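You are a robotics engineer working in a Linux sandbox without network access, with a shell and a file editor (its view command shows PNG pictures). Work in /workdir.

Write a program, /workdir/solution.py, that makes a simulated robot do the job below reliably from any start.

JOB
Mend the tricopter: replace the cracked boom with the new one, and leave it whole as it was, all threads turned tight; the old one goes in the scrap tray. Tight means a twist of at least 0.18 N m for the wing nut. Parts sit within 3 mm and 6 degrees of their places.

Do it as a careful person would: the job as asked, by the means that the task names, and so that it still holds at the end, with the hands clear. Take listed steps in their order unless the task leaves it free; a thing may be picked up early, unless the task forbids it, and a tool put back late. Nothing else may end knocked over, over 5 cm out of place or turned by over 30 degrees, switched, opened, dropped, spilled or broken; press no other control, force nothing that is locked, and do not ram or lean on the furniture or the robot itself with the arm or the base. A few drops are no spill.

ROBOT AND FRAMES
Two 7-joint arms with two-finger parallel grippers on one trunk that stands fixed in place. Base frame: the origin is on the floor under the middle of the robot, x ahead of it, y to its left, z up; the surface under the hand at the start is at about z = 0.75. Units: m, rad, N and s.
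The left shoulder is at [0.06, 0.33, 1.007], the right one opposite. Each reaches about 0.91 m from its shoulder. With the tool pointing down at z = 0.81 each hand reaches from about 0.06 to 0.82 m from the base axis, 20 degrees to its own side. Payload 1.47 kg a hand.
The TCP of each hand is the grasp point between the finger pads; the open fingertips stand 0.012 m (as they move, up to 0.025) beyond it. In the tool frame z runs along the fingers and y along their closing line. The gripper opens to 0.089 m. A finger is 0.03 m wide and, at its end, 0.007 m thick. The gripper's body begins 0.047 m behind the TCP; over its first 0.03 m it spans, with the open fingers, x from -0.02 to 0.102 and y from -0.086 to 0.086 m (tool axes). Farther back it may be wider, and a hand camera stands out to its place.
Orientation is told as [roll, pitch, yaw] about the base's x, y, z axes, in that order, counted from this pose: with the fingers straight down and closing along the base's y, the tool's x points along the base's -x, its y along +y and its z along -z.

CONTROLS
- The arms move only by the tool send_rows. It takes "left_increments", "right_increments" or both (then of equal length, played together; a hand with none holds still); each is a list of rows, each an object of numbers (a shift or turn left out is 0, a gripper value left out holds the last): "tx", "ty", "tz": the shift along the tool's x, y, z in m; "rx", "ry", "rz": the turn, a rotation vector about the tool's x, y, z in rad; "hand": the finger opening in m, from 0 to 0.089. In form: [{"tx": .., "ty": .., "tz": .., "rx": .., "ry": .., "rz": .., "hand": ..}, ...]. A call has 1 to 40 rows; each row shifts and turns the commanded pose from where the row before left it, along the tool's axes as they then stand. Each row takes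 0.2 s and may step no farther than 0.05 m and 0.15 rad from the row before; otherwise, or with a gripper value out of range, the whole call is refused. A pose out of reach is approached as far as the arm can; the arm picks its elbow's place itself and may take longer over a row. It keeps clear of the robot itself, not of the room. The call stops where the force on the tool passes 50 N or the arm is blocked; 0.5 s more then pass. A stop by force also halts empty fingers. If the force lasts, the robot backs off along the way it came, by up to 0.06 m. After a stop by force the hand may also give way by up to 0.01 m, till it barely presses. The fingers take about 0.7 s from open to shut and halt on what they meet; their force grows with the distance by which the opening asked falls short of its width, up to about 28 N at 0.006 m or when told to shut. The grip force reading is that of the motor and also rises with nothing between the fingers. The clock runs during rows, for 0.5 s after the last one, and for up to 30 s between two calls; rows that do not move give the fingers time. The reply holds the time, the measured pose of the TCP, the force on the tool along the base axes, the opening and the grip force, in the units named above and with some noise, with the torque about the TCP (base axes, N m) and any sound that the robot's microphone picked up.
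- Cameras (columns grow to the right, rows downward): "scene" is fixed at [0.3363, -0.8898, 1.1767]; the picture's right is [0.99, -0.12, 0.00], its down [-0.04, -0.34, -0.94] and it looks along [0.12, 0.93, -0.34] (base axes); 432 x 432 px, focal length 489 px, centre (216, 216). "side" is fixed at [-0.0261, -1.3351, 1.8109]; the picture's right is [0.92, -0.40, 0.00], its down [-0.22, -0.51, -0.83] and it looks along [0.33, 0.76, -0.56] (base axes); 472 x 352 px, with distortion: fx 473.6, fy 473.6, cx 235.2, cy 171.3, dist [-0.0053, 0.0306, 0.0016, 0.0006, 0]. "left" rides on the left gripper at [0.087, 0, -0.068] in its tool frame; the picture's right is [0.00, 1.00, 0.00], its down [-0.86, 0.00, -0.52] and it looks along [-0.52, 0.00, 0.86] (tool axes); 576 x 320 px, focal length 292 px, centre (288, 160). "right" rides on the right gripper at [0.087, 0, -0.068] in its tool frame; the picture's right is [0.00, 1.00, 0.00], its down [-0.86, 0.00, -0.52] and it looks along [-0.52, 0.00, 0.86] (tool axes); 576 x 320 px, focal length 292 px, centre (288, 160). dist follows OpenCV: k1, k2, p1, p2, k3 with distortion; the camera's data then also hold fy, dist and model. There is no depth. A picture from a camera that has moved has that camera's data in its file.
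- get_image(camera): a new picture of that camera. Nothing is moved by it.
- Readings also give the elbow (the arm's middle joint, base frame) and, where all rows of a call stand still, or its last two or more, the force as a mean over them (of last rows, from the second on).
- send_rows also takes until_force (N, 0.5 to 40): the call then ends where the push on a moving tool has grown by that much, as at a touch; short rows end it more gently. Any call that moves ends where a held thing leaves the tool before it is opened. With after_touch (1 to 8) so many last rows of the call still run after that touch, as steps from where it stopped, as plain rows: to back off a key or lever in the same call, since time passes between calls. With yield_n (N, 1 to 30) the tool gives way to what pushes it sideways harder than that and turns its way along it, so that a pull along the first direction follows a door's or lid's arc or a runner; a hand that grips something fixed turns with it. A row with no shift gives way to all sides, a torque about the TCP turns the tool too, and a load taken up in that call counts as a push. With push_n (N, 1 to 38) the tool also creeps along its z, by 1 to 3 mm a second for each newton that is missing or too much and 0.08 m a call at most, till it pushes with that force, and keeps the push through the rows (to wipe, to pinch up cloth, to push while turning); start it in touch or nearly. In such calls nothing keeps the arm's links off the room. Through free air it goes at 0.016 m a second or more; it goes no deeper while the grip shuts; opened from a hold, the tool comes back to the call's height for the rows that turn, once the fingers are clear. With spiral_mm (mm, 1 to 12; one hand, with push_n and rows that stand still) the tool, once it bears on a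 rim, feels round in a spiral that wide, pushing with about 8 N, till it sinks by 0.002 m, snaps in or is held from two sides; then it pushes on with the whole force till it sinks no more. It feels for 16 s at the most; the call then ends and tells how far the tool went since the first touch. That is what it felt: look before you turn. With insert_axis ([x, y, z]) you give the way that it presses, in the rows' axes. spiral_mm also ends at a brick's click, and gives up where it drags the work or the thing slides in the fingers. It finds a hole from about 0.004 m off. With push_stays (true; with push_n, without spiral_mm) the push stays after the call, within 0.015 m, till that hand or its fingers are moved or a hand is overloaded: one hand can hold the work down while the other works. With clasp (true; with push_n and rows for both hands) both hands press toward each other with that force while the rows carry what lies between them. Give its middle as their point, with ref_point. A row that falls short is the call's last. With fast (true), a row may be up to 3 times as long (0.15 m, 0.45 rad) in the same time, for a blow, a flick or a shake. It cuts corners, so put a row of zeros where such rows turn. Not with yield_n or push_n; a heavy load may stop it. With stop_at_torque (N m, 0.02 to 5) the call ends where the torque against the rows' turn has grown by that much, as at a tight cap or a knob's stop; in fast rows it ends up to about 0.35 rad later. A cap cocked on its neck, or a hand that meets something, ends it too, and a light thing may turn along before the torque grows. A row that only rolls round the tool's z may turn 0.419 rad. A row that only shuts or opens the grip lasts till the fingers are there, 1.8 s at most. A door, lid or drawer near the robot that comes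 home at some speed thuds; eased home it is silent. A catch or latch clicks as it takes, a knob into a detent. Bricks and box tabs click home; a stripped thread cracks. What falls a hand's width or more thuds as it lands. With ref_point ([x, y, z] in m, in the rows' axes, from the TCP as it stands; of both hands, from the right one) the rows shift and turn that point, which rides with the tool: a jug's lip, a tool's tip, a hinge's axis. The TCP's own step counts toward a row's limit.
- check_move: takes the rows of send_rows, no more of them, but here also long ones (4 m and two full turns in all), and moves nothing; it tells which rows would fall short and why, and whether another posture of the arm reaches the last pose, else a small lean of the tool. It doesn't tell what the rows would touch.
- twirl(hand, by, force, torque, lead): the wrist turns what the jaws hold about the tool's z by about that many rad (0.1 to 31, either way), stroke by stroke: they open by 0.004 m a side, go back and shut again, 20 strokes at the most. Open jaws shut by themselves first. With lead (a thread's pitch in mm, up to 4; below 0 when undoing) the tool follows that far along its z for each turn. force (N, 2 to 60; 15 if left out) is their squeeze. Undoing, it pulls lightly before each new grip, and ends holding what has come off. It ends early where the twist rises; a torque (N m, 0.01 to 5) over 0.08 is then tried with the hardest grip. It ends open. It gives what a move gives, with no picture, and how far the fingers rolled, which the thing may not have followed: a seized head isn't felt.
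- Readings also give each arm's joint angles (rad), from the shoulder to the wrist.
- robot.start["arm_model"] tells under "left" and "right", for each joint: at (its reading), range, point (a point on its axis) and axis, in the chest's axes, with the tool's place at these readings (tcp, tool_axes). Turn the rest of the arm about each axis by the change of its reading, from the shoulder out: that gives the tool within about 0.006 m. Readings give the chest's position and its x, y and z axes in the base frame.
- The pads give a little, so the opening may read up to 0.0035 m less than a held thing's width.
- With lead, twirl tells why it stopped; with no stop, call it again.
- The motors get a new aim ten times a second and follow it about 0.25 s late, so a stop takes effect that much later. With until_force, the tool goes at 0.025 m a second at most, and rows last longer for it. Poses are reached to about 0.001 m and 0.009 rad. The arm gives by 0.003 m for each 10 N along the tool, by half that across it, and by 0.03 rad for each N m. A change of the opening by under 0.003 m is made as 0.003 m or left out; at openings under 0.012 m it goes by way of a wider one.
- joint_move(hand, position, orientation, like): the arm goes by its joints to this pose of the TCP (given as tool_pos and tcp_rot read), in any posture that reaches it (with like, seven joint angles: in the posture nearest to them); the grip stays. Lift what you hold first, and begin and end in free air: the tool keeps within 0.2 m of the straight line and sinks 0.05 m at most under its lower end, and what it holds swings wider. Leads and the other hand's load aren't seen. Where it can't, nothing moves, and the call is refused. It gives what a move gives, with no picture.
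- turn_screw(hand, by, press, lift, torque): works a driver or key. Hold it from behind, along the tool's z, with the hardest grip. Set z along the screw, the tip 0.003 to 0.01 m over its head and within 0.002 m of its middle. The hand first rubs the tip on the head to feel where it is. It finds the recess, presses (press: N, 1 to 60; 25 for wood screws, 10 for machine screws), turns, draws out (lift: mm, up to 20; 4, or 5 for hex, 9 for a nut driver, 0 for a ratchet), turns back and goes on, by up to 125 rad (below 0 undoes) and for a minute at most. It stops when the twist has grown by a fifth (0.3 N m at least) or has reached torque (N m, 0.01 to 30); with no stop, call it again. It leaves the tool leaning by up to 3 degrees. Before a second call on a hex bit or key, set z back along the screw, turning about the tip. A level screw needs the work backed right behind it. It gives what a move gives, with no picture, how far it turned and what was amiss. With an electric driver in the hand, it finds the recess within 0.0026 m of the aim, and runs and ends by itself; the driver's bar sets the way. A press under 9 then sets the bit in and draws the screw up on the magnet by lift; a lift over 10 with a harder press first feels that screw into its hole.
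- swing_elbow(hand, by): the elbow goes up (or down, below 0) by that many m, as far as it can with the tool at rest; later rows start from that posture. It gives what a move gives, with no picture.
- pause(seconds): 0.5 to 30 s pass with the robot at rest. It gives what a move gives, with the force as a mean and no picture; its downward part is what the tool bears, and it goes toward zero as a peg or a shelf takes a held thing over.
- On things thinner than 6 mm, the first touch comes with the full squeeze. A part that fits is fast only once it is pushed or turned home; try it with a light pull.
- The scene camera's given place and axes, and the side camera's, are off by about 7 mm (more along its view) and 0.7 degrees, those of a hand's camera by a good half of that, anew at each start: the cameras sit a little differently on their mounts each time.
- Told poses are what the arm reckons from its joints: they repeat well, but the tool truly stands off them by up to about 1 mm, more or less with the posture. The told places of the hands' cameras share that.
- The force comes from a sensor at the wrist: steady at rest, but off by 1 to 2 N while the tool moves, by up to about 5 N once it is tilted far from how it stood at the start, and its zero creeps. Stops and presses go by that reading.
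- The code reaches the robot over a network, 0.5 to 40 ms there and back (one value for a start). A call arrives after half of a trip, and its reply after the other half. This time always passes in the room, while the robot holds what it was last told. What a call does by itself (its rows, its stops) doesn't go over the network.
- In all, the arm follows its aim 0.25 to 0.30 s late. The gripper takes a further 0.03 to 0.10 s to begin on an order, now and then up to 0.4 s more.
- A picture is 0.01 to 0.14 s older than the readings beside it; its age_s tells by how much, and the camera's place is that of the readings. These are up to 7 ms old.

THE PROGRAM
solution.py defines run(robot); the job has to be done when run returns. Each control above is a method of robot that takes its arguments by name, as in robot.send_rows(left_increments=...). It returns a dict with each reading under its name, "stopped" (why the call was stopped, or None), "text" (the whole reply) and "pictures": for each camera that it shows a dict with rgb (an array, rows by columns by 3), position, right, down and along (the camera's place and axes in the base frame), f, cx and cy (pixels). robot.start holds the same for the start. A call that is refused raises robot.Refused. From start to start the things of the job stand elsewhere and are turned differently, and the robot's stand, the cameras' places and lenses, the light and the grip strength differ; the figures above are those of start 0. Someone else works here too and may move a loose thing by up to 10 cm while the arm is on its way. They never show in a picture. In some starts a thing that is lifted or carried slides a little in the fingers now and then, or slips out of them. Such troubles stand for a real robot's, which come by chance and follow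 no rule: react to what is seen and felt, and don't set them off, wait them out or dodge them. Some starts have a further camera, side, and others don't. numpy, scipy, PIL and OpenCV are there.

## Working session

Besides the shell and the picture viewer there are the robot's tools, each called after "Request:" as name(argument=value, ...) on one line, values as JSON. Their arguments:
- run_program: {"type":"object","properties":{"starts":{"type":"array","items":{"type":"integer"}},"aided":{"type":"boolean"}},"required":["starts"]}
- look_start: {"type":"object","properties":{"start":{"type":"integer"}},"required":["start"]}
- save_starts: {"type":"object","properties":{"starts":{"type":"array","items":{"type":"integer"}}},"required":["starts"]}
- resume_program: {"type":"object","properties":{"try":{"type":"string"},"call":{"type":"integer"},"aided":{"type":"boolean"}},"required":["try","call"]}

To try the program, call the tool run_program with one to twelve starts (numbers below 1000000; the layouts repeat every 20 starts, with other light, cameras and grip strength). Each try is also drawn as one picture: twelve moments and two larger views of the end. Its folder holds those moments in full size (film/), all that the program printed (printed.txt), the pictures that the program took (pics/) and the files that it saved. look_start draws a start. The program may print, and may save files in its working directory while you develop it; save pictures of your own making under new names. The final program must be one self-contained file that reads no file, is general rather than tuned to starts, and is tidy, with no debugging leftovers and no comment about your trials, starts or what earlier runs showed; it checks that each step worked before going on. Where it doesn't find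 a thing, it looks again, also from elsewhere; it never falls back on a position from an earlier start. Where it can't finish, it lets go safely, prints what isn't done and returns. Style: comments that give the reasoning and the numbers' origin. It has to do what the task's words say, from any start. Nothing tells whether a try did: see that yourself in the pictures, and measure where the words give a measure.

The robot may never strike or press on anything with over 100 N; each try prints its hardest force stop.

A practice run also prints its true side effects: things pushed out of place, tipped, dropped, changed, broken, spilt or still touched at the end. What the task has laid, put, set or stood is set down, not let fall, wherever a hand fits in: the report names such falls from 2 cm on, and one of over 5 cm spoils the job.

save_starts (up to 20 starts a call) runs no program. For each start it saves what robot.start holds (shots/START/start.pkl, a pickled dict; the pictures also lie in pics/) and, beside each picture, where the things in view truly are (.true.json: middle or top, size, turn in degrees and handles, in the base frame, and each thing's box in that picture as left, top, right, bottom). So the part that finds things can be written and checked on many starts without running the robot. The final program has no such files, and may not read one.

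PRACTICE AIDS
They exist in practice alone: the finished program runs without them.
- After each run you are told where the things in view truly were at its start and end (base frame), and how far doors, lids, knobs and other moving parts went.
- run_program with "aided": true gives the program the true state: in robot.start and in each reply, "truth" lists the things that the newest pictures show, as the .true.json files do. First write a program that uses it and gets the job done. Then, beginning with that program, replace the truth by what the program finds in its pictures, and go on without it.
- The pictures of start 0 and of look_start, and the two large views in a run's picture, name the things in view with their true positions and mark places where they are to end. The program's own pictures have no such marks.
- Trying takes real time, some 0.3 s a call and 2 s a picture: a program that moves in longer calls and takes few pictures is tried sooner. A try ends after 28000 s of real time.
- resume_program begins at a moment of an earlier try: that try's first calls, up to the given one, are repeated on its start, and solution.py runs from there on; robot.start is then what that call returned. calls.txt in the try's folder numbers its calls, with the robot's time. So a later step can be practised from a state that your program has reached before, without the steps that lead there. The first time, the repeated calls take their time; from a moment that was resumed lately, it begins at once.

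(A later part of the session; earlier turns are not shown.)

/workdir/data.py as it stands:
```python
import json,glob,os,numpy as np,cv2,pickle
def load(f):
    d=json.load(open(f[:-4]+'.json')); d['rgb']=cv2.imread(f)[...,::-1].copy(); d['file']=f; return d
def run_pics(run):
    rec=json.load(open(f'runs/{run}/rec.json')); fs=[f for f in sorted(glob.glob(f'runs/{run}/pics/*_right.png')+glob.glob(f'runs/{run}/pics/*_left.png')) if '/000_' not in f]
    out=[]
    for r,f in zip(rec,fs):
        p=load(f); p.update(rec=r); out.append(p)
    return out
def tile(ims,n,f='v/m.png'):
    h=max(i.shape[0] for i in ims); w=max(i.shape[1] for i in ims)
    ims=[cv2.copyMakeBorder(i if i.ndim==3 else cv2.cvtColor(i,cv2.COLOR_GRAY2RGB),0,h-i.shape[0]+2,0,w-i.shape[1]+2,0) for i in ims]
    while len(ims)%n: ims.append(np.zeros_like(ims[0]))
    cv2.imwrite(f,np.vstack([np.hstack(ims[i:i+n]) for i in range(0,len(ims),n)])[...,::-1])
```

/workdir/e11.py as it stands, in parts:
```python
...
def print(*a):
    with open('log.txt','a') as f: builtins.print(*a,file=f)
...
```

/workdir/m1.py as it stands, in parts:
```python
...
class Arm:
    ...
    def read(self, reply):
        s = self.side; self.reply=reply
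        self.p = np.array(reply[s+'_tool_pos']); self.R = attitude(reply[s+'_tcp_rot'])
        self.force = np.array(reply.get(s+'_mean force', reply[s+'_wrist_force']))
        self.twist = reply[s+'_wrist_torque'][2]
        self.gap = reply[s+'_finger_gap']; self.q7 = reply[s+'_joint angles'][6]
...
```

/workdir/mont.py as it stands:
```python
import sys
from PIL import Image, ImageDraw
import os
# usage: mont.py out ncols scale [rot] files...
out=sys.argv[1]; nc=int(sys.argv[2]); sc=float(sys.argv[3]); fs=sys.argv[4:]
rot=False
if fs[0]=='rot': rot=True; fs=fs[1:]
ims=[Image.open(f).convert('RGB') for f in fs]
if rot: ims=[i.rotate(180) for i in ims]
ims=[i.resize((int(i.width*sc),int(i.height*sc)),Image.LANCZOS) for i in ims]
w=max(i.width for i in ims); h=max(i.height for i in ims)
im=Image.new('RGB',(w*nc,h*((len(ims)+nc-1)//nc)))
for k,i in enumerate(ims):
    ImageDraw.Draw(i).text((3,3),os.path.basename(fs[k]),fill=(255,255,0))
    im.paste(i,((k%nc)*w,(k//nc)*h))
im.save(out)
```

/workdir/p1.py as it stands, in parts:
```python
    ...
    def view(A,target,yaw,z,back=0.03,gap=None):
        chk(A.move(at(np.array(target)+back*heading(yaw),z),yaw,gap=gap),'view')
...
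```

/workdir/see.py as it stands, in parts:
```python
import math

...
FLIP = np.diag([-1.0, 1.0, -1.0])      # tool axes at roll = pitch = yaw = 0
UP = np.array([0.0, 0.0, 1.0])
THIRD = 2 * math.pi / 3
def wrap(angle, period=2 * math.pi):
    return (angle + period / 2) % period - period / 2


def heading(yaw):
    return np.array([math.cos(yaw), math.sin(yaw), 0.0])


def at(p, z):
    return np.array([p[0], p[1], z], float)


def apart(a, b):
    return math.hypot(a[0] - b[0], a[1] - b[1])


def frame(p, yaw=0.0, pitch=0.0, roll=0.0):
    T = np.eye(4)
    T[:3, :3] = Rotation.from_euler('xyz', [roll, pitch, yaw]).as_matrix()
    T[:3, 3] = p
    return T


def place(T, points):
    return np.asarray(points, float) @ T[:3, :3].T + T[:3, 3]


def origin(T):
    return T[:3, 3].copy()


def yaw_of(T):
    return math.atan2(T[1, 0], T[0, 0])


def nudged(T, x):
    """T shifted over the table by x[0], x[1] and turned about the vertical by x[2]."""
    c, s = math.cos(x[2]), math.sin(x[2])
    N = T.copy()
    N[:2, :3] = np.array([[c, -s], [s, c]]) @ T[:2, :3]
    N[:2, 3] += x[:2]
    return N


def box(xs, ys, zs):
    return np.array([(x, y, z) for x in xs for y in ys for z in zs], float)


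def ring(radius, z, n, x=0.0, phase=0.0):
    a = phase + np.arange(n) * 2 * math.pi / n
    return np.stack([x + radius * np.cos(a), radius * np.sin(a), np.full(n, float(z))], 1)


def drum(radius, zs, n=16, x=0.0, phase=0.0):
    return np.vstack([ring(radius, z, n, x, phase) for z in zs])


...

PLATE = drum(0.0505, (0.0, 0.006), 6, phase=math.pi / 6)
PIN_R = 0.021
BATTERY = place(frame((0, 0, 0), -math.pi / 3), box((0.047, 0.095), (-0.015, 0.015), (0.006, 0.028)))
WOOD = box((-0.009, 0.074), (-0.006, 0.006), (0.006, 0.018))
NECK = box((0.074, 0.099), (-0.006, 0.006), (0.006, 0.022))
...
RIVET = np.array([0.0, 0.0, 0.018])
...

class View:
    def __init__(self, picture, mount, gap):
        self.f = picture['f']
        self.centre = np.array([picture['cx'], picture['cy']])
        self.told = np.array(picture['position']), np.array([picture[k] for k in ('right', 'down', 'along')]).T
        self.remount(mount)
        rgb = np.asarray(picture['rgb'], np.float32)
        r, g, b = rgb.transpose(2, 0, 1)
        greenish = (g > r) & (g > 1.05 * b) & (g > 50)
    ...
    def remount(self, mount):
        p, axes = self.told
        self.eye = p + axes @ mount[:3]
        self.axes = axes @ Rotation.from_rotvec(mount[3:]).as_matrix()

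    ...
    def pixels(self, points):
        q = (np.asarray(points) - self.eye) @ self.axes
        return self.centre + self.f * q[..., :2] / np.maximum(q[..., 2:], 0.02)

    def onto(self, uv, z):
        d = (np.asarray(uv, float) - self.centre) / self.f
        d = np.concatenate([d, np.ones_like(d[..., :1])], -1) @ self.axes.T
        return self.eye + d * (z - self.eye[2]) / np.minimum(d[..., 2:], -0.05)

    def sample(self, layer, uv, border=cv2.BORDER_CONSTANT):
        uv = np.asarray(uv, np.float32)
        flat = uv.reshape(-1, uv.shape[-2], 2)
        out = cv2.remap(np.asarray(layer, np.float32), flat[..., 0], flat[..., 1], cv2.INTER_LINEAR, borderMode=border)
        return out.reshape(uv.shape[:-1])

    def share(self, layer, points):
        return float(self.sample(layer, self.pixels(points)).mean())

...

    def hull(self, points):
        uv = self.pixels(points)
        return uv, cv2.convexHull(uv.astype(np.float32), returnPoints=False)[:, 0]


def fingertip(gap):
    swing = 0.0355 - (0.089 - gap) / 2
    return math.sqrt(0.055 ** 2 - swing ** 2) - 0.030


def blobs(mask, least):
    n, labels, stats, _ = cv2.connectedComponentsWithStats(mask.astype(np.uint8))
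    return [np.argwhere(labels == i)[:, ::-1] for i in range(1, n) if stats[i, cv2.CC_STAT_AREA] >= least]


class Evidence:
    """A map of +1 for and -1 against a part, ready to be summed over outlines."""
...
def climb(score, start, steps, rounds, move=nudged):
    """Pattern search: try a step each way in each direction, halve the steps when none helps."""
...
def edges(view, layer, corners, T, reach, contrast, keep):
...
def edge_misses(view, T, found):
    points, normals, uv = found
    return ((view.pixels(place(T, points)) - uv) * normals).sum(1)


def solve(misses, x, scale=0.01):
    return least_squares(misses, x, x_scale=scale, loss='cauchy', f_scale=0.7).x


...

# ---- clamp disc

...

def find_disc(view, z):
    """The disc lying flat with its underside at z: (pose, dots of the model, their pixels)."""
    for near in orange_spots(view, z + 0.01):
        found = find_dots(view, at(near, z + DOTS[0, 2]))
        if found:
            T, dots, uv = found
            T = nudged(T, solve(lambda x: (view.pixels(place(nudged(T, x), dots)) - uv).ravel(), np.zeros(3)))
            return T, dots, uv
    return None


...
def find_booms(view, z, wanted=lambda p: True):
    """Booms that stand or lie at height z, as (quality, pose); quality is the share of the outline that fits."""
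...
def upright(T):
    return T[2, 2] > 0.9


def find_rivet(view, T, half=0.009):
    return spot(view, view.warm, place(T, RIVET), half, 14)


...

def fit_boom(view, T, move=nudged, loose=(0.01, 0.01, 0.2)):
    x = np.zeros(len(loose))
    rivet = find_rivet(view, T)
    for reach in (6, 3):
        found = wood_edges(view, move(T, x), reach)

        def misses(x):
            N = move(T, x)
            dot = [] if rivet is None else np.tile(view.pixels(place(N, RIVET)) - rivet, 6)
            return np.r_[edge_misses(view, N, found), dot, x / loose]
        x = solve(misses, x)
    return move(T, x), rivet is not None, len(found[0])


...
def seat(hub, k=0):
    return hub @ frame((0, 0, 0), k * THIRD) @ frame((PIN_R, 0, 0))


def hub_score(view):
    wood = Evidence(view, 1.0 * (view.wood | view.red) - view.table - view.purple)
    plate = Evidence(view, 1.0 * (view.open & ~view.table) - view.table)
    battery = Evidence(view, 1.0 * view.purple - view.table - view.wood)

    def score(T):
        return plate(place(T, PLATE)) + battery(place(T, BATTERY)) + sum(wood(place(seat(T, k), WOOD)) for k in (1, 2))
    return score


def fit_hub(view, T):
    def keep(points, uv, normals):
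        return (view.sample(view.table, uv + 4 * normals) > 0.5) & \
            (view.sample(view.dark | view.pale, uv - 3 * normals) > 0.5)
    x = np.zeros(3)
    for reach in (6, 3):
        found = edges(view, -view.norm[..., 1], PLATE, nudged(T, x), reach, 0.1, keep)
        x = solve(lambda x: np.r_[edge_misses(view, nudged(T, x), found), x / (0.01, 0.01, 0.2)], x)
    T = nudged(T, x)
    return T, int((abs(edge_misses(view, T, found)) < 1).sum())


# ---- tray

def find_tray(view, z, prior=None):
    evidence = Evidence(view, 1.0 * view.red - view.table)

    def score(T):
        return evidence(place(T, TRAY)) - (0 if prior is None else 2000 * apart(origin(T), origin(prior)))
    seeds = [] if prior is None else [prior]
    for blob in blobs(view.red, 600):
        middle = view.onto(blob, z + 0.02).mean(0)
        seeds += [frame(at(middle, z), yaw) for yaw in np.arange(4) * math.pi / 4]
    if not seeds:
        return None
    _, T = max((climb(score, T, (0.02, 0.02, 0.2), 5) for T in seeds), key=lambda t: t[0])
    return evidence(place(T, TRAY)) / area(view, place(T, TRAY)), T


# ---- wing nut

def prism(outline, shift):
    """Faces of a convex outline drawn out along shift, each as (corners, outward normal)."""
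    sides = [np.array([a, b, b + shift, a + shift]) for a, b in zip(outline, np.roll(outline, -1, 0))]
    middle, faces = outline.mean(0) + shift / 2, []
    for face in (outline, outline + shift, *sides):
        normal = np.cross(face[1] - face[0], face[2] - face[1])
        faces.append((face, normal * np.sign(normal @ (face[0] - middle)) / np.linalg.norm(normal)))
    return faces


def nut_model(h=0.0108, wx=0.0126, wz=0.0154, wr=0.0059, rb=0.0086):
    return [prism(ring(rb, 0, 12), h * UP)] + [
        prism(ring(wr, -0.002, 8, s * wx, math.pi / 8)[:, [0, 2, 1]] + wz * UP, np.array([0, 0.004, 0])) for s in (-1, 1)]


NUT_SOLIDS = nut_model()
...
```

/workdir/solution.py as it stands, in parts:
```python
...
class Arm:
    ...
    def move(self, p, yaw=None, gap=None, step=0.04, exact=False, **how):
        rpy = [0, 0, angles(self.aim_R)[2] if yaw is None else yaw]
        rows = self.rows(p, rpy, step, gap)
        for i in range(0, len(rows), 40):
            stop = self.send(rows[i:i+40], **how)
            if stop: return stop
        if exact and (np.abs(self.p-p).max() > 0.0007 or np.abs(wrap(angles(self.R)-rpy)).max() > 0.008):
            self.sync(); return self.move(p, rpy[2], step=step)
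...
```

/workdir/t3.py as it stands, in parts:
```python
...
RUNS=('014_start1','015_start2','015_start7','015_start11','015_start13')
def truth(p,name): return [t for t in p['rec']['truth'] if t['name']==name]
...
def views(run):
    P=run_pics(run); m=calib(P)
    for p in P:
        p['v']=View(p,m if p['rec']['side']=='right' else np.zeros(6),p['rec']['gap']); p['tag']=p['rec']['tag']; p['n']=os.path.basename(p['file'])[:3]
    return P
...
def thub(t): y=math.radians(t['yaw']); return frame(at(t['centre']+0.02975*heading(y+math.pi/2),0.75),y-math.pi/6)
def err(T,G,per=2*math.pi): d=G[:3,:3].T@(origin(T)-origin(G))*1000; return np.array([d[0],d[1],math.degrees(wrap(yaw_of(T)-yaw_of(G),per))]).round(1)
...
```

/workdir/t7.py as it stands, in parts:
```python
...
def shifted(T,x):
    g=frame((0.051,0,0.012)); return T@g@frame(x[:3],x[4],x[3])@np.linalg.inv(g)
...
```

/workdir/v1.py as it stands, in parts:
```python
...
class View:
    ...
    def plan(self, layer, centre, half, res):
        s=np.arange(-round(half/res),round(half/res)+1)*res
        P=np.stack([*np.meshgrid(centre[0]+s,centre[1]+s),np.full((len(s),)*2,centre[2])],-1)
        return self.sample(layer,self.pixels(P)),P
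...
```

```bash
cd /workdir && grep -h elbow runs/016_start11/log.txt runs/016_start2/log.txt | cut -c1-200; grep -h bear runs/016_start11/log.txt runs/016_start2/log.txt | cut -c1-150;  grep -h turn runs/016_start2/log.txt | cut -c1-130 | tail -14; grep -B3 -A3 MOVED runs/014_start1/log.txt | cut -c1-170 | head -40; python3 - <<'E'
import pickle,numpy as np
for i in range(0,20,3):
    S=pickle.load(open(f'shots/{i}/start.pkl','rb')); print(i,S['left_tool_pos'],S['right_tool_pos'],S['left_tcp_rot'],S['right_tcp_rot'],list(S['pictures']))
E
```

```text
elbow [0.478, -0.086, 0.045, 1.979, 0.003, 1.248, -2.62] -> [0.478, -0.086, 0.047, 1.979, 0.003, 1.248, -2.62] 0.9 [0.     0.0001 0.    ] None 
elbow [-0.017, -0.93, -0.148, 2.651, -0.115, 1.421, -1.908] -> [-0.016, -0.929, -0.147, 2.649, -0.117, 1.421, -1.908] 0.8 [ 0.0002 -0.0002  0.    ] None 
elbow [1.836, -0.82, -1.216, 2.019, -0.757, 1.503, -2.314] -> [1.335, -0.283, -1.019, 2.07, -0.255, 1.232, -2.717] 1.4 [ 0.     -0.0002  0.    ] None 
elbow [0.798, 1.133, -1.066, 0.911, 0.925, 1.487, 0.864] -> [0.586, 0.946, -0.468, 0.946, 0.391, 1.323, 1.031] 1.4 [0.0007 0.0001 0.0005] None 
elbow [1.061, -0.37, -0.38, 2.063, -0.136, 1.426, -2.417] -> [1.061, -0.37, -0.38, 2.063, -0.136, 1.426, -2.417] 0.9 [0.0001 0.0001 0.0001] None 
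elbow [0.913, -0.592, -0.344, 2.288, -0.192, 1.419, -2.126] -> [0.663, -0.555, -0.161, 2.29, -0.086, 1.4, -2.238] 1.1 [0.0003 0.     0.0004] None 
elbow [1.358, -0.635, -0.764, 2.096, -0.424, 1.538, -2.426] -> [0.864, -0.459, -0.443, 2.115, -0.192, 1.45, -2.656] 1.3 [-0.0003  0.0005  0.0003] None 
elbow [0.627, 0.243, -0.108, 2.002, 0.031, 0.901, 2.367] -> [0.625, 0.241, -0.108, 2.004, 0.031, 0.901, 2.363] 0.8 [-0.0001  0.      0.0003] None 
bear [-0.9367 -0.35   -4.    ] [-0.4  -1.14  4.9 ] [ 0.  -0.1  0. ]
bear [-1.0167 -0.578  -8.04  ] [-1.96 -1.02  9.63] [ 0.  -0.1 -0.1]
bear [ -1.4087  -0.782  -10.188 ] [-3.59 -1.55 12.36] [ 0.  -0.1 -0.1]
bear [ -2.1267  -1.092  -11.244 ] [-2.14 -1.72 13.14] [-0.1 -0.1 -0.1]
bear [ -2.5547  -1.436  -11.988 ] [-1.89 -0.89 14.01] [-0.1 -0.2 -0.1]
bear [-0.8663 -0.4995 -4.    ] [-1.83 -0.53  6.78] [-0.6 -0.1 -0.1]
bear [-1.2323 -0.6055 -7.288 ] [-3.4  -2.74 12.29] [-0.6 -0.1 -0.1]
bear [-1.9123 -1.1535 -8.372 ] [-2.45 -1.68 13.2 ] [-0.6 -0.1 -0.1]
bear [-2.4023 -1.4895 -9.092 ] [-1.93 -0.94 14.29] [-0.7 -0.1 -0.2]
bear [-2.7883 -1.6775 -9.376 ] [-1.74 -0.79 14.17] [-0.7 -0.1 -0.2]
turn [-2.92 -0.16 16.32] -0.04 [-0.8  0.8  0. ] 33.4 -1.086 None
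turn [-1.49 -0.49 15.72] -0.04 [-0.7  0.5 -0.4] 44.5 -1.079 None
turn [-3.85 -2.56 19.13] -0.03 [-1.   0.4 -0.3] 55.5 -1.066 None
turn [-2.82 -1.34 17.82] -0.04 [0.  0.7 0. ] 66.5 -1.058 None
turn [-3.15 -2.14 20.35] -0.04 [-0.4  0.3 -0.3] 77.4 -1.054 None
turn [-3.17 -1.81 19.6 ] -0.04 [ 0.6  0.8 -0.3] 88.4 -1.031 None
turn [-3.97 -2.26 22.46] -0.04 [ 0.3  0.2 -0.3] 99.3 -1.025 None
turn [-7.22 -0.3  23.03] -0.01 [-2.   2.7 -0.8] 110.3 -1.014 None
turn [-2.3   0.56 14.55] -0.03 [-1.   1.7 -4.7] 121.2 -1.004 None
turn [-1.83 -3.09  9.61] -0.02 [-2.9 -3.9 -8.7] 132.3 3.061 None
0 [0.4638, 0.2032, 1.0109] [0.4303, -0.1707, 1.0448] [0.0, 0.0, -0.002] [-0.002, 0.0, 0.0] ['scene', 'right', 'left', 'side']
3 [0.4481, 0.1149, 1.0548] [0.4302, -0.236, 1.0889] [0.0, 0.0, -0.002] [0.0, 0.0, -0.003] ['scene', 'right', 'left', 'side']
6 [0.5303, 0.0109, 1.0324] [0.4327, -0.4727, 1.0013] [0.0, 0.0, 0.0] [0.0, 0.0, -0.001] ['scene', 'right', 'left', 'side']
9 [0.4173, 0.2005, 1.0412] [0.4493, -0.1109, 1.0158] [0.003, 0.0, 0.003] [0.0, 0.0, -0.002] ['scene', 'right', 'left', 'side']
12 [0.4892, 0.2139, 0.9932] [0.4223, -0.1894, 1.0357] [0.0, 0.0, -0.002] [0.0, 0.0, 0.0] ['scene', 'right', 'left', 'side']
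15 [0.38, 0.0958, 1.0841] [0.4089, -0.2158, 1.0401] [0.0, 0.0, -0.002] [0.0, -0.002, 0.0] ['scene', 'right', 'left', 'side']
18 [0.392, 0.2463, 1.0593] [0.3825, -0.0832, 1.0846] [0.0, 0.0, 0.0] [-0.002, 0.002, -0.002] ['scene', 'right', 'left', 'side']grep: runs/014_start1/log.txt: No such file or directory
```

```bash
cd /workdir && python3 mont.py v/m.png 5 0.6 $(for i in $(seq 0 19); do ls shots/$i/pics/*right.png; done)
```

```text
(no output)
```

View /workdir/v/m.png

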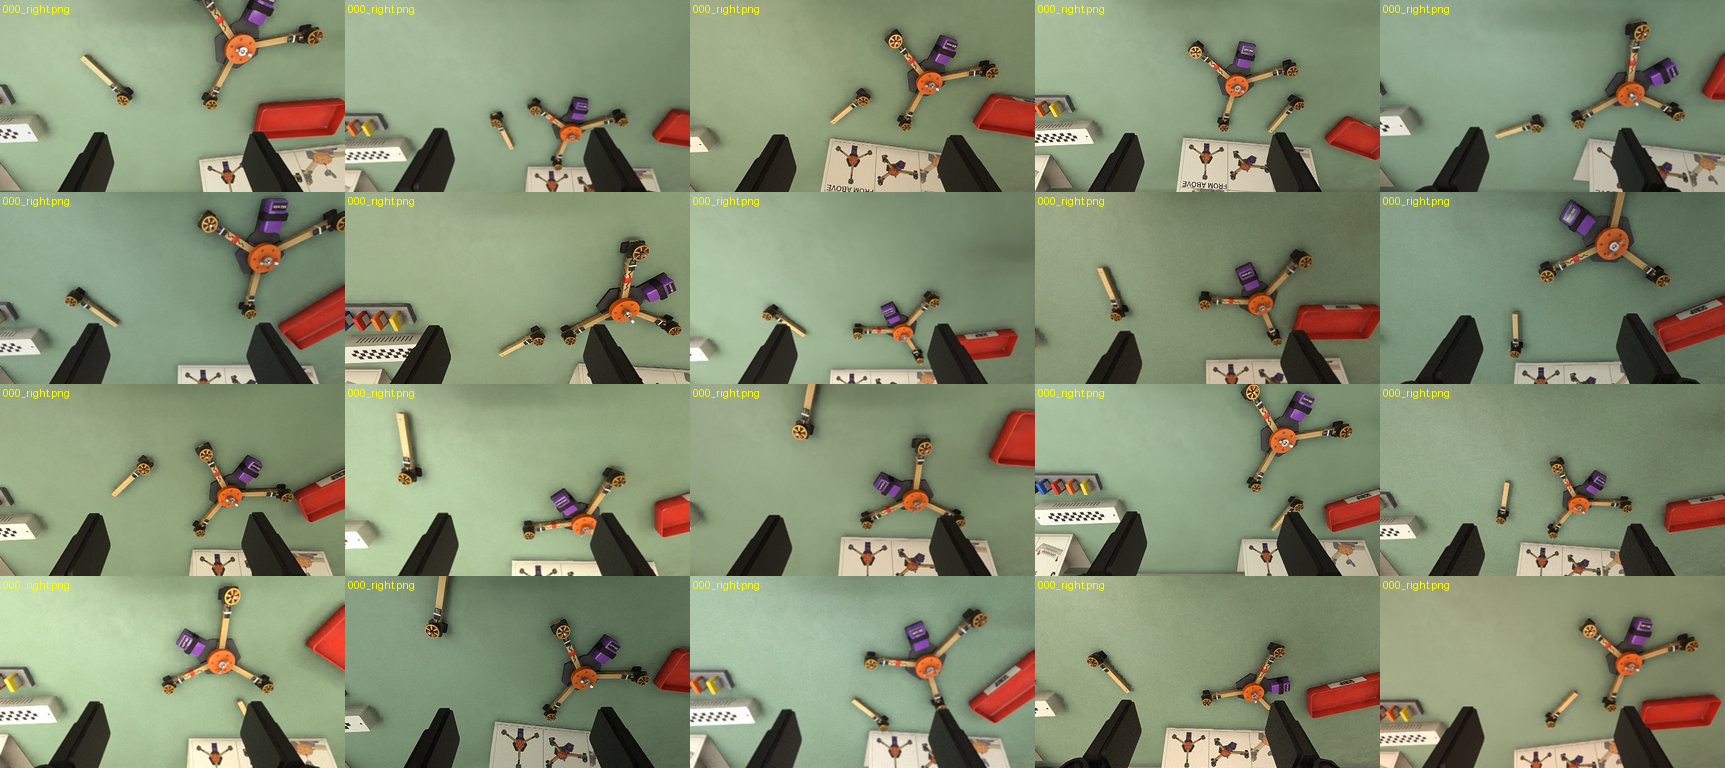

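```bash
cd /workdir && cp see.py see_old.py && python3 - <<'E'
s=open('see.py').read()
s=s.replace("PLATE = drum(0.0505,","PLATE = drum(0.050,")
s=s.replace("BATTERY = place(frame((0, 0, 0), -math.pi / 3), box((0.047, 0.095), (-0.015, 0.015), (0.006, 0.028)))\n","")
s=s.replace("""def nudged(T, x):""","""def shifted(T, shift):
    return frame(shift) @ T


def raised(T, z):
    return shifted(T, (z - T[2, 3]) * UP)


def relative(A, B):
    return np.linalg.inv(A) @ B


def nudged(T, x):""")
s=s.replace("""    def hull(self, points):""","""    def plan(self, layer, z):
        return self.sample(layer, self.pixels(GRID + z * UP))

    def hull(self, points):""")
s=s.replace("""class View:""","""CELL = 0.005
GRID = np.stack(np.meshgrid(np.arange(0.1, 1.05, CELL), np.arange(-0.8, 0.7, CELL), [0.0], indexing='ij'), -1)[:, :, 0]


def depth(mask):
    return cv2.distanceTransform(np.pad(mask, 1).astype(np.uint8), cv2.DIST_L2, 5)[1:-1, 1:-1] * CELL


def morph(mask, kind, size):
    return cv2.morphologyEx(mask.astype(np.uint8), kind, np.ones((size, size))) > 0


class View:""")
i=s.index("def hub_score(view):"); j=s.index("# ---- tray")
s=s[:i]+'''def fit_hub(view, T):
    def keep(points, uv, normals):
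        return (view.sample(view.table, uv + 4 * normals) > 0.5) & \\
            (view.sample(view.dark | view.pale, uv - 3 * normals) > 0.5)
    x = np.zeros(3)
    for reach in (6, 3):
        found = edges(view, -view.norm[..., 1], PLATE, nudged(T, x), reach, 0.1, keep)
        x = solve(lambda x: np.r_[edge_misses(view, nudged(T, x), found), x / (0.01, 0.01, 0.2)], x)
    T = nudged(T, x)
    on_edge = found[0][abs(edge_misses(view, T, found)) < 1]
    sides = np.round(np.arctan2(on_edge[:, 1], on_edge[:, 0]) / (math.pi / 3)).astype(int) % 6
    return T if len(on_edge) >= 15 and (np.bincount(sides) >= 3).sum() >= 3 else None


def stick(first, last):
    return np.linspace((first, 0, 0.017), (last, 0, 0.017), 30)


def cracked(view, T):
    return view.share(view.red, place(T, stick(0.015, 0.07))) > 0.06


def find_hub(view, z, prior=None):
    T = None if prior is None else fit_hub(view, prior)
    if T is not None:
        return T
    wood = Evidence(view, 1.0 * (view.wood | view.red) - view.table - view.purple)
    plate = Evidence(view, 1.0 * (view.open & ~view.table) - view.table)

    def score(T):
        return plate(place(T, PLATE)) + sum(wood(place(seat(T, k), WOOD)) for k in range(3))
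    inside = depth(morph(view.plan(view.dark | view.orange | view.wood, z + 0.01) > 0.5, cv2.MORPH_CLOSE, 5))
    while inside.max() > 0.028:
        middle = GRID[np.unravel_index(inside.argmax(), inside.shape)]
        inside[np.linalg.norm(GRID - middle, axis=2) < 0.08] = 0
        tries = [climb(score, frame(at(middle, z), yaw), (0.008, 0.008, 0.1), 2) for yaw in np.arange(6) * THIRD / 6]
        T = fit_hub(view, climb(score, max(tries, key=lambda t: t[0])[1], (0.002, 0.002, 0.03), 3)[1])
        if T is None:
            continue
        seats = [k for k in range(3) if view.share(view.wood | view.red, place(seat(T, k), stick(0.02, 0.06))) > 0.5]
        if prior is not None and len(seats) >= 2:
            return frame(origin(T), yaw_of(prior) + wrap(yaw_of(T) - yaw_of(prior), THIRD))
        taped = [k for k in seats if cracked(view, seat(T, k))]
        if len(seats) >= 2 and len(taped) == 1:
            return frame(origin(T), yaw_of(T) + taped[0] * THIRD)
    return None


'''+s[j:]
i=s.index("def nut_model(")
s=s[:i]+'''NUT_SOLIDS = [prism(ring(0.0086, 0, 12), 0.0108 * UP)] + [
    prism(ring(0.0059, -0.002, 8, x, math.pi / 8)[:, [0, 2, 1]] + 0.0154 * UP, np.array([0, 0.004, 0]))
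    for x in (-0.0126, 0.0126)]
NUT = np.vstack([face for solid in NUT_SOLIDS for face, _ in solid[:2]])


def greyness(view):
    r, g, b = view.norm.transpose(2, 0, 1) + 0.01
    grey = np.clip(np.minimum(1.25 - 1.5 * (g - r) / g / 0.167, (0.68 - (r - b) / r) / 0.4), 0, 1)
    return np.maximum(grey, view.glare) * view.open


def nut_picture(view, T, corner, size):
    canvas = np.zeros((3 * size, 3 * size), np.uint8)
    eye = (view.eye - origin(T)) @ T[:3, :3]
    for solid in sorted(NUT_SOLIDS, key=lambda s: -np.linalg.norm(s[0][0].mean(0) - eye)):
        for face, normal in solid:
            ray = face[0] - eye
            if ray @ normal < 0:
                skyward = (ray - 2 * (ray @ normal) * normal) @ T[2, :3] > 0
                inward = normal[0] * face[0, 0] < -0.003 and upright(T)
                uv = (view.pixels(place(T, face)) - corner) * 3 + 1
                cv2.fillConvexPoly(canvas, np.round(uv * 16).astype(np.int32), 255 * int(skyward or inward), shift=4)
    return cv2.resize(canvas, (size, size), interpolation=cv2.INTER_AREA) / 255


def fit_nut(view, grey, seeds):
    uv = np.vstack([view.pixels(place(T, NUT)) for T in seeds])
    corner, size = np.floor(uv.min(0) - 12).astype(int), min(200, int(np.ptp(uv, axis=0).max()) + 24)
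    seen = cv2.warpAffine(grey, np.float32([[1, 0, -corner[0]], [0, 1, -corner[1]]]), (size, size))

    def score(T):
        drawn = cv2.GaussianBlur(nut_picture(view, T, corner, size), (0, 0), 0.8)
        return float((drawn * (2 * seen - drawn)).sum())
    tries = [climb(score, T, (0.002, 0.002, 0.15), 2) for T in sorted(seeds, key=score)[-3:]]
    _, T = climb(score, max(tries, key=lambda t: t[0])[1], (0.0005, 0.0005, 0.04), 3)
    uv, hull = view.hull(place(T, NUT))
    near = cv2.fillConvexPoly(np.zeros((size, size), np.uint8), (uv[hull] - corner).astype(np.int32), 1)
    drawn = nut_picture(view, T, corner, size)
    either = np.maximum(drawn, seen) * morph(near, cv2.MORPH_DILATE, 7)
    return np.minimum(drawn, seen).sum() / max(1.0, either.sum()), T


def standing_nuts(p):
    return [frame(p, yaw) for yaw in np.arange(12) * math.pi / 12]


def find_nut(view, z, prior=None):
    grey = greyness(view)
    if prior is not None:
        quality, T = fit_nut(view, grey, [prior])
        if quality > 0.7:
            return T
    found = []
    for blob in blobs(morph((grey > 0.6) & (view.norm[..., 1] > 0.45), cv2.MORPH_CLOSE, 3), 25):
        points = view.onto(blob, z + 0.012)
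        if 0.012 < np.ptp(points, axis=0).max() < 0.05:
            middle = np.median(points, 0)
            if view.share(view.table, middle + ring(0.03, -0.012, 24)) > 0.4:
                found.append(fit_nut(view, grey, standing_nuts(at(middle, z))))
    quality, T = max(found, key=lambda f: f[0], default=(0, None))
    return T if quality > 0.6 else None
'''
open('see.py','w').write(s)
E
cat > t9.py <<'E'
from t3 import *
import see
print('start pictures')
for i in range(20):
    S=pickle.load(open(f'shots/{i}/start.pkl','rb')); v=View(S['pictures']['right'],np.zeros(6),0.089)
    tr=json.load(open(glob.glob(f'shots/{i}/pics/*scene.true.json')[0])); tr=tr if isinstance(tr,list) else tr['things']
    G=thub([t for t in tr if t['name']=='tricopter hub'][0]); t0=time.time(); T=find_hub(v,0.75)
    print(i,None if T is None else err(T,G),round(time.time()-t0,1),end=' | ')
print()
for run in RUNS:
    out=[]; nn=[]
    for p in views(run):
        v=p['v']; t=truth(p,'tricopter hub')
        if t and p['rec']['side']=='right':
            G=thub(t[0]); uv=v.pixels(origin(G))
            if 60<uv[0]<516 and 0<uv[1]<250:
                a=find_hub(v,0.75,nudged(G,[0.001,0.001,0.02])); b=find_hub(v,0.75,nudged(G,[0.05,0.02,0.3]))
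                f=lambda T: '-' if T is None else ('ok' if np.abs(err(T,G)).max()<2 else str(err(T,G)))
                if (f(a),f(b))!=('ok','ok'): out.append(f"{p['n']}{p['tag']}:{f(a)},{f(b)}")
        t=[t for t in truth(p,'wing nut') if t['centre'][2]<0.77]
        T=find_nut(v,0.75)
        if t and T is None:
            uv=v.pixels(np.array(t[0]['centre'])).astype(int)
            if 20<uv[0]<556 and 20<uv[1]<300 and v.open[uv[1],uv[0]]: nn.append(p['n']+p['tag']+':miss')
        elif T is not None and not t: nn.append(p['n']+p['tag']+':false'+str(origin(T).round(2)))
        elif T is not None:
            e=err(T,frame(t[0]['centre'],math.radians(t[0]['yaw'])),math.pi); nn.append('ok' if np.abs(e).max()<3 else p['n']+str(e))
    print(run,'hub',out,'\n  nut',nn)
E
python3 t9.py; python3 -c "
import pickle;S=pickle.load(open('/workdir/shots/3/start.pkl','rb'));print([k for k in S]);print(S['chest position'],S['arm_model']['left']['point'][0])"
```

```text
start pictures
0 [-2.5 -0.9  0.4] 0.1 | 1 None 0.2 | 2 None 0.2 | 3 [-0.6  5.9  1. ] 0.1 | 4 None 0.1 | 5 [-2.7 -7.4 -0.1] 0.1 | 6 None 0.2 | 7 None 0.1 | 8 None 0.1 | 9 [  1.3 -10.6   0.1] 0.1 | 10 None 0.1 | 11 None 0.1 | 12 None 0.1 | 13 [-2.2 -2.2 -0.8] 0.1 | 14 None 0.2 | 15 [-2.5 -2.7 -0.6] 0.1 | 16 None 0.1 | 17 [ 1.6  3.1 -2.9] 0.1 | 18 None 0.1 | 19 None 0.1 | 
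014_start1 hub ['008survey:-,-', '163boom:ok,-', '165boom:ok,-', '170grip:ok,-', '172lift:ok,-', '229carry:ok,-', '231carry:ok,-', '232grip:ok,-', '234lift:ok,-', '236carry:ok,-', '240down:ok,-', '243left:ok,-', '291trouble:-,-'] 
  nut ['022cal:false[ 0.72 -0.19  0.75]', 'ok', 'ok', 'ok', '156[ 26.4  73.3 -87.1]', '172[ 30.5  61.3 -33. ]', '194[196.9  39.6 -43.2]', 'ok', '234[ 31.3  59.5 -18.2]', 'ok', 'ok', 'ok', 'ok', 'ok']
015_start2 hub ['072carry:-,-', '079left:-,-', '097left:ok,-', '100boom:ok,-', '103boom:ok,-', '109grip:ok,-', '111lift:ok,-'] 
  nut ['068lift:false[ 0.53 -0.05  0.75]', 'ok']
015_start7 hub ['007survey:[ 1.1  3.8 -0.2],[ 1.2  3.7 -0.2]', '083disc:-,-', '100boom:ok,-', '102boom:ok,-', '106grip:ok,-', '108lift:ok,-', '166carry:ok,-', '168carry:ok,-', '169grip:ok,-', '171lift:ok,-', '174carry:ok,-', '177down:ok,-', '180left:ok,-'] 
  nut ['ok', 'ok', 'ok', 'ok', 'ok', 'ok', 'ok', 'ok', 'ok']
015_start11 hub ['007survey:-,-', '076down:-,-'] 
  nut ['ok']
015_start13 hub ['104boom:ok,-', '106boom:ok,-', '111grip:ok,-', '113lift:ok,-'] 
  nut ['010cal:false[ 0.44 -0.06  0.75]', 'ok', 'ok', '089grip:miss', 'ok', 'ok', 'ok', 'ok', '116[ -11.7 -242.6   70.3]', '131[ -10.7 -244.6   74.6]', '139[  -9.7 -244.5   78.7]']
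['stopped', 'text', 'time', 'left_tool_pos', 'left_tcp_rot', 'left_wrist_force', 'left_wrist_torque', 'left_finger_gap', 'left_gripper_force', 'left_joint angles', 'left_elbow', 'right_tool_pos', 'right_tcp_rot', 'right_wrist_force', 'right_wrist_torque', 'right_finger_gap', 'right_gripper_force', 'right_joint angles', 'right_elbow', 'chest position', 'chest axes', 'pictures', 'arm_model']
[-0.0001, 0.0001, 1.0072] [0.06, 0.33, 0.0]
```

```bash
cd /workdir && python3 - <<'E'
s=open('see.py').read()
s=s.replace('''    T = None if prior is None else fit_hub(view, prior)
    if T is not None:
        return T
    wood = Evidence''','''    wood = Evidence''')
s=s.replace('''        T = fit_hub(view, climb(score, max(tries, key=lambda t: t[0])[1], (0.002, 0.002, 0.03), 3)[1])
        if T is None:
            continue
''','''        _, T = climb(score, max(tries, key=lambda t: t[0])[1], (0.002, 0.002, 0.03), 3)
        if view.share(view.table, place(T, ring(0.075, 0, 36))) < 0.25:
            continue
''')
open('see.py','w').write(s)
E
cat > t9.py <<'E'
from t3 import *
import see
for i in range(20):
    S=pickle.load(open(f'shots/{i}/start.pkl','rb')); v=View(S['pictures']['right'],np.zeros(6),0.089)
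    tr=json.load(open(glob.glob(f'shots/{i}/pics/*scene.true.json')[0])); tr=tr if isinstance(tr,list) else tr['things']
    G=thub([t for t in tr if t['name']=='tricopter hub'][0]); t0=time.time(); T=find_hub(v,0.75)
    print(i,None if T is None else err(T,G),end=' | ')
print()
ims=[]; f0=see.fit_nut
def spy(v,g,s):
    q,T=f0(v,g,s)
    if q>0.5:
        u,w=v.pixels(place(T,(0,0,0.012))).round().astype(int); a=cv2.copyMakeBorder(p['rgb'],40,40,40,40,0)[w:w+80,u:u+80]
        if a.shape[:2]==(80,80):
            t=truth(p,'wing nut'); ok=t and apart(t[0]['centre'],origin(T))<0.004
            a=cv2.resize(a,None,fx=1.5,fy=1.5); cv2.putText(a,f"{q:.2f} {'T' if ok else 'F'}",(2,12),0,0.45,(255,255,0)); ims.append((q,a))
    return q,T
see.fit_nut=spy
for run in RUNS:
    for p in views(run): find_nut(p['v'],0.75)
ims.sort(key=lambda a:-a[0]); tile([a for q,a in ims][:75],15)
E
python3 t9.py
```

```text
0 [-3.2 -1.4  0.5] | 1 [ 3.2 -1.8  0.4] | 2 [-2.5 -4.8 -0.2] | 3 [-1.5  5.9  0.5] | 4 [ 1.8  3.3 -0.3] | 5 [-4.1 -7.9  0.5] | 6 [ 3.4 -3.   0.9] | 7 [3.9 0.2 0.7] | 8 [-3.8  5.8  1.5] | 9 [  0.9 -11.3  -0.3] | 10 [-0.  -6.9  0.4] | 11 [-3.5 -1.4 -2. ] | 12 [-0.6  0.4 -0.6] | 13 [-3.  -3.6 -0. ] | 14 [-3.4  2.7 -0.3] | 15 [-1.9 -2.3 -1.4] | 16 [ 3.3 -2.9  0.1] | 17 [-0.2  3.   0.7] | 18 [ 1.1 10.2 -0.7] | 19 [6.3 0.7 0.4] | 
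```

View /workdir/v/m.png

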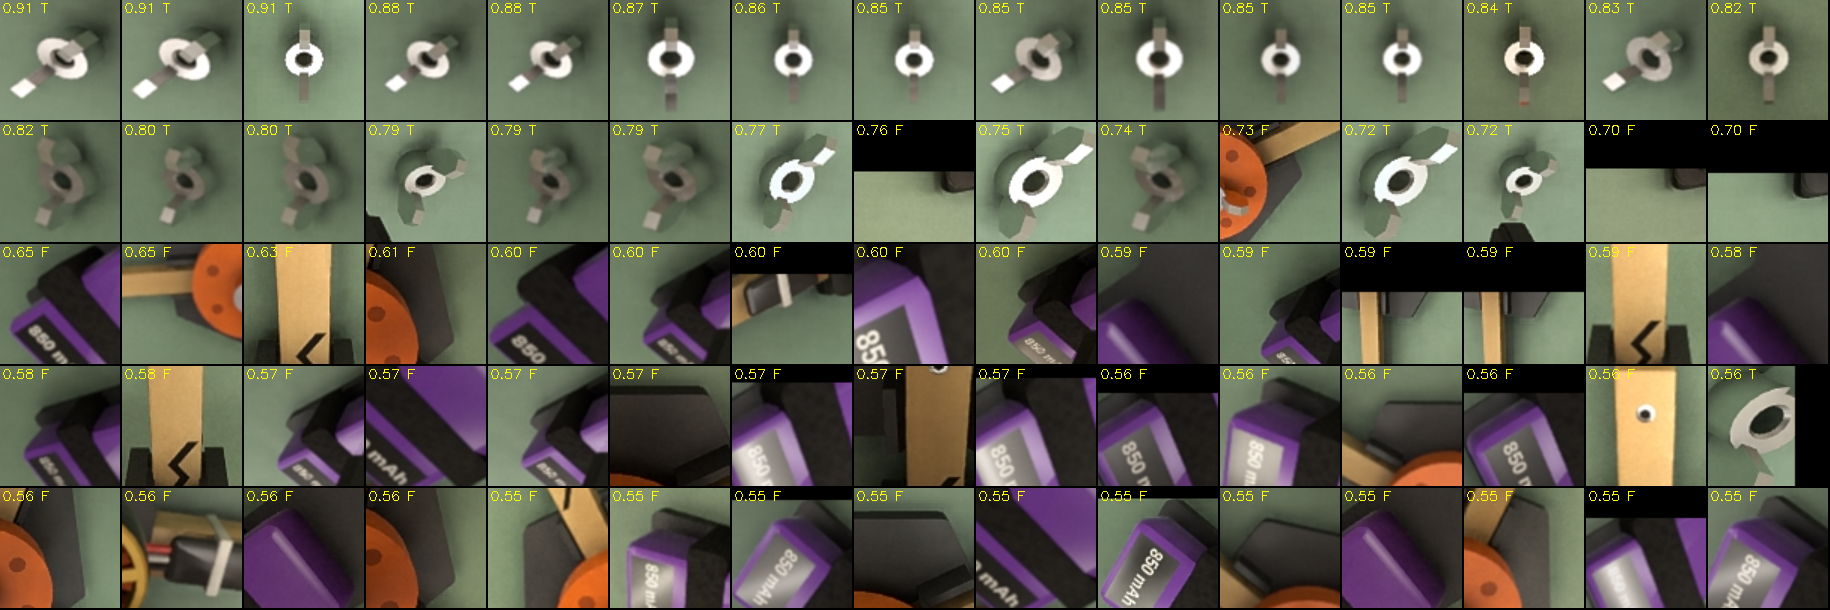

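```bash
cd /workdir && python3 - <<'E'
s=open('see.py').read()
s=s.replace('''    return np.maximum(grey, view.glare) * view.open
''','''    return np.maximum(grey * ~(view.purple | view.wood), view.glare) * view.open
''')
i=s.index("def find_nut(")
s=s[:i]+'''def bored(view, T):
    rim, bore = (np.median(view.sample(view.norm[..., 1], view.pixels(place(T, ring(r, 0.0108, 16))))) for r in (0.0062, 0.002))
    return bore < 0.8 * rim and view.share(view.open, place(T, NUT)) > 0.9


def find_nut(view, z, prior=None):
    grey = greyness(view)
    if prior is not None:
        quality, T = fit_nut(view, grey, [prior])
        if quality > 0.68 and bored(view, T):
            return T
    found = []
    for blob in blobs(morph((grey > 0.6) & (view.norm[..., 1] > 0.45), cv2.MORPH_CLOSE, 3), 25):
        points = view.onto(blob, z + 0.012)
        if 0.012 < np.ptp(points, axis=0).max() < 0.05:
            middle = np.median(points, 0)
            if view.share(view.table, middle + ring(0.03, -0.012, 24)) > 0.3:
                found.append(fit_nut(view, grey, standing_nuts(at(middle, z))))
    quality, T = max((f for f in found if bored(view, f[1])), key=lambda f: f[0], default=(0, None))
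    return T if quality > 0.62 else None
'''
s=s.replace('''def find_disc(view, z):
    """The disc lying flat with its underside at z: (pose, dots of the model, their pixels)."""''','''def find_disc(view, z):
    """The disc lying flat with its underside at z: (pose, dots of the model, their pixels)."""''')
s=s.replace('''    return move(T, x), rivet is not None, len(found[0])
''','''    return move(T, x) if rivet is not None and len(found[0]) >= 15 else None
''').replace("def fit_boom(view, T, move=nudged, loose=(0.01, 0.01, 0.2)):\n    x = np.zeros(len(loose))","def fit_boom(view, T):\n    x, loose = np.zeros(3), (0.01, 0.01, 0.2)").replace("move(T, x), reach)","nudged(T, x), reach)").replace("N = move(T, x)","N = nudged(T, x)").replace("    return move(T, x) if rivet","    return nudged(T, x) if rivet")
open('see.py','w').write(s)
E
cat > arm.py <<'E'


# ---------------------------------------------------------------- the arms

class Mishap(Exception):
    """A step went wrong; it can be begun again after a new look."""


class Slip(Mishap):
    pass


ROW_KEYS = ('tx', 'ty', 'tz', 'rx', 'ry', 'rz')


def angles(T):
    return Rotation.from_matrix(T[:3, :3]).as_euler('xyz')


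def turn_between(A, B):
    return Rotation.from_matrix(relative(A, B)[:3, :3]).magnitude()


class Arm:
    def __init__(self, robot, side):
        self.robot, self.side = robot, side
        self.sign = 1 if side == 'left' else -1
        start = robot.start
        self.shoulder = start['chest position'] + start['arm_model'][side]['point'][0] @ np.array(start['chest axes'])
        self.mount = np.zeros(6)
        self.width = None
        self.read(start)
        self.aim = self.pose

    def read(self, reply):
        side = self.side
        roll, pitch, yaw = reply[side + '_tcp_rot']
        self.pose = frame(reply[side + '_tool_pos'], yaw, pitch, roll)
        self.force = np.array(reply.get(side + '_mean force', reply[side + '_wrist_force']))
        self.twist = reply[side + '_wrist_torque'][2]
        self.gap = reply[side + '_finger_gap']
        self.wrist = reply[side + '_joint angles'][6]

    def look(self):
        return View(self.robot.get_image(camera=self.side)['pictures'][self.side], self.mount, self.gap)

    def bearing(self, p):
        return math.atan2(p[1] - self.shoulder[1], p[0] - self.shoulder[0])

    def wrist_at(self, p, yaw):
        return wrap(self.sign * (yaw - self.bearing(p)) - math.pi)

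    def yaw_for(self, p, wrist):
        return self.bearing(p) + self.sign * (wrist + math.pi)

    def nearest_yaw(self, T, period, wrist):
        wanted = self.yaw_for(origin(T), wrist)
        return wanted + wrap(yaw_of(T) - wanted, period)

    def reach(self, z):
        return 0.076 + math.sqrt(0.649 ** 2 - (z - self.shoulder[2] + 0.247) ** 2)

    def in_reach(self, p):
        out = np.clip(apart(p, self.shoulder), 0.25, self.reach(p[2]) - 0.02)
        return at(self.shoulder + out * heading(self.bearing(p)), p[2])

    def row(self, shift=(0, 0, 0), turn=(0, 0, 0)):
        shift, turn = np.round(shift, 4), np.round(turn, 4)
        step = frame(shift)
        step[:3, :3] = Rotation.from_rotvec(turn).as_matrix()
        self.aim = self.aim @ step
        return dict(zip(ROW_KEYS, map(float, [*FLIP @ shift, *FLIP @ turn])))

    def line(self, goal, step=0.04, turn=None):
        start, first = origin(self.aim), angles(self.aim)
        shift, change = origin(goal) - start, wrap(angles(goal) - first)
        change[2] = change[2] if turn is None else turn
        n = max(1, math.ceil(max(np.linalg.norm(shift) / step, np.linalg.norm(change) / 0.14)))
        rows = []
        for t in np.arange(1, n + 1) / n:
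            ahead = relative(self.aim, frame(start + t * shift, *(first + t * change)[::-1]))
            rows.append(self.row(origin(ahead), Rotation.from_matrix(ahead[:3, :3]).as_rotvec()))
        return rows

    def spin(self, angle, step=0.4):
        n = math.ceil(abs(angle) / step)
        return [self.row(turn=(0, 0, angle / n)) for _ in range(n)]

    def play(self, rows, **how):
        for i in range(0, len(rows), 40):
            reply = self.robot.send_rows(**{self.side + '_increments': rows[i:i + 40]}, **how)
            self.read(reply)
            if reply['stopped']:
                self.aim = self.pose
                break
        if self.width is not None and self.gap < self.width - 0.003:
            self.width = None
            raise Slip('it slipped out of the fingers')
        return reply['stopped']

    def winding(self, goal):
        short = wrap(yaw_of(goal) - yaw_of(self.aim))
        swing = self.bearing(origin(goal)) - self.bearing(origin(self.aim))

        def end(turn):
            return abs(self.wrist + self.sign * (turn - swing))
        turns = [short + k * 2 * math.pi for k in (0, -1, 1)]
        if min(map(end, turns)) > 2.6:
            aim = self.aim
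            for turn in (t for t in turns if end(t) < 3.7):
                rows, self.aim = self.line(goal, 0.05, turn), aim
                rows = rows if len(rows) <= 40 else None
                if rows and 'every row is in reach' in self.robot.check_move(**{self.side + '_increments': rows})['text']:
                    return turn
        return min(turns, key=end)

    def lift_elbow(self):
        self.read(self.robot.swing_elbow(hand=self.side, by=0.3))

    def go(self, goal, step=0.04, gap=None, exact=False, **how):
        for _ in range(3):
            far = apart(origin(goal), origin(self.aim)) > 0.08 or turn_between(goal, self.aim) > 0.6
            rows = self.line(goal, step, self.winding(goal))
            if gap is not None:
                rows[0]['hand'] = gap
            stop = self.play(rows, **how)
            if stop:
                raise Mishap('the hand was stopped: ' + stop)
            miss, skew = np.linalg.norm(origin(goal) - origin(self.pose)), turn_between(goal, self.pose)
            if miss > 0.004 or skew > 0.04:
                self.lift_elbow()
                self.aim = self.pose
                continue
            if far:
                self.lift_elbow()
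            if exact and (np.linalg.norm(origin(goal) - origin(self.pose)) > 0.0007 or skew > 0.008):
                self.aim = self.pose
                self.play(self.line(goal))
            return
        raise Mishap('the %s hand cannot reach there' % self.side)

    def by(self, shift):
        return shifted(self.aim, shift)

    def lower(self, z, force=3.0, slow=0.012):
        rows = self.line(raised(self.aim, z + slow), 0.005) if self.aim[2, 3] > z + slow + 0.001 else []
        rows += self.line(raised(self.aim, z), 0.001)
        return self.play(rows, until_force=force) is not None

    def rest(self):
        self.play([{}] * 4)
        return self.force

    def grip(self, width, squeeze=0.011):
        self.play([{'hand': max(0.0, width - squeeze)}])
        if abs(self.gap - width) > 0.003:
            raise Mishap('the fingers closed on %.0f mm instead of %.0f' % (1000 * self.gap, 1000 * width))
        self.width = self.gap

    def release(self, gap):
        self.width = None
        self.play([{'hand': gap}])
E
cat > job.py <<'E'


# ---------------------------------------------------------------- the job

Part = namedtuple('Part', 'grip width opening middle radius')
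PARTS = {
    'wing nut': Part(frame((0, 0, 0.037)), 0.004, 0.03, 0.0, 0.02),
    'clamp disc': Part(frame((0, 0, 0.025)), 0.055, 0.075, 0.0, 0.03),
    'old boom': Part(frame((0.051, 0, 0.029)), 0.012, 0.036, 0.058, 0.072),
    'new boom': Part(frame((0.051, 0, 0.029)), 0.012, 0.036, 0.058, 0.072),
}
DISC_Z, NUT_Z, STUD_Z = 0.018, 0.030, 0.038
CARRY = 0.056
HOVER = 0.105
CLEAR_OF_WINGS = 0.045
PITCH = 0.001


class Job:
    def __init__(self, robot):
        self.robot = robot
        self.right, self.left = Arm(robot, 'right'), Arm(robot, 'left')
        self.z = 0.75
        self.bare = np.zeros(GRID.shape[:2], bool)
        self.where = {}
        self.held = None
        self.give = None
        self.disc_yaw = None

    # ---- looking

    def look(self, arm):
        view = arm.look()
        self.bare |= view.plan(morph(view.table, cv2.MORPH_OPEN, 3), self.z) > 0.9
        return view

    def boom_in(self, view, name):
        prior, hub = self.where.get(name), self.where['hub']
        T = fit_boom(view, prior) if prior is not None and upright(prior) else None
        if T is not None:
            return T

        def loose(p):
            return all(np.linalg.norm(place(seat(hub, k), stick(0, 0.11))[:, :2] - p[:2], axis=1).min() > 0.012 for k in (1, 2))
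        for quality, T in find_booms(view, self.z, loose):
            if quality > 0.45 and cracked(view, T) == (name == 'old boom'):
                fitted = fit_boom(view, T) if upright(T) else None
                return T if fitted is None else fitted
        return None

    def spy(self, view, name):
        prior = self.where.get(name)
        if name == 'hub':
            T = None if prior is None else fit_hub(view, prior)
            T = find_hub(view, self.z, prior) if T is None else T
        elif name == 'tray':
            found = find_tray(view, self.z, prior)
            T = found[1] if found and found[0] > 0.4 else None
        elif name == 'clamp disc':
            found = find_disc(view, self.z if prior is None else prior[2, 3])
            T = found and found[0]
        elif name == 'wing nut':
            T = find_nut(view, self.z, prior)
        else:
            T = self.boom_in(view, name)
        if T is not None:
            self.where[name] = T
        return T

    def middle(self, name):
        return place(self.where[name], (PARTS[name].middle if name in PARTS else 0, 0, 0))

    def lookouts(self, arm, name):
        if name in self.where:
            p, yaw = self.middle(name), yaw_of(arm.aim)
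            for turn in (0, math.pi / 2, math.pi):
                yield at(p - 0.02 * heading(yaw + turn), self.z + 0.2), yaw + turn
        for wrist in (-2.2, 0.0, 2.2):
            for bearing in (0.0, 0.6, -0.3):
                p = at(arm.shoulder + 0.47 * heading(-arm.sign * bearing), self.z + 0.27)
                yield p, arm.yaw_for(p, wrist)

    def search(self, arm, name):
        for p, yaw in self.lookouts(arm, name):
            self.travel(arm, frame(arm.in_reach(p), yaw))
            T = self.spy(self.look(arm), name)
            if T is not None:
                return T
        raise Mishap('the %s is nowhere to be seen' % name)

    def sight(self, arm, name):
        T = self.spy(self.look(arm), name)
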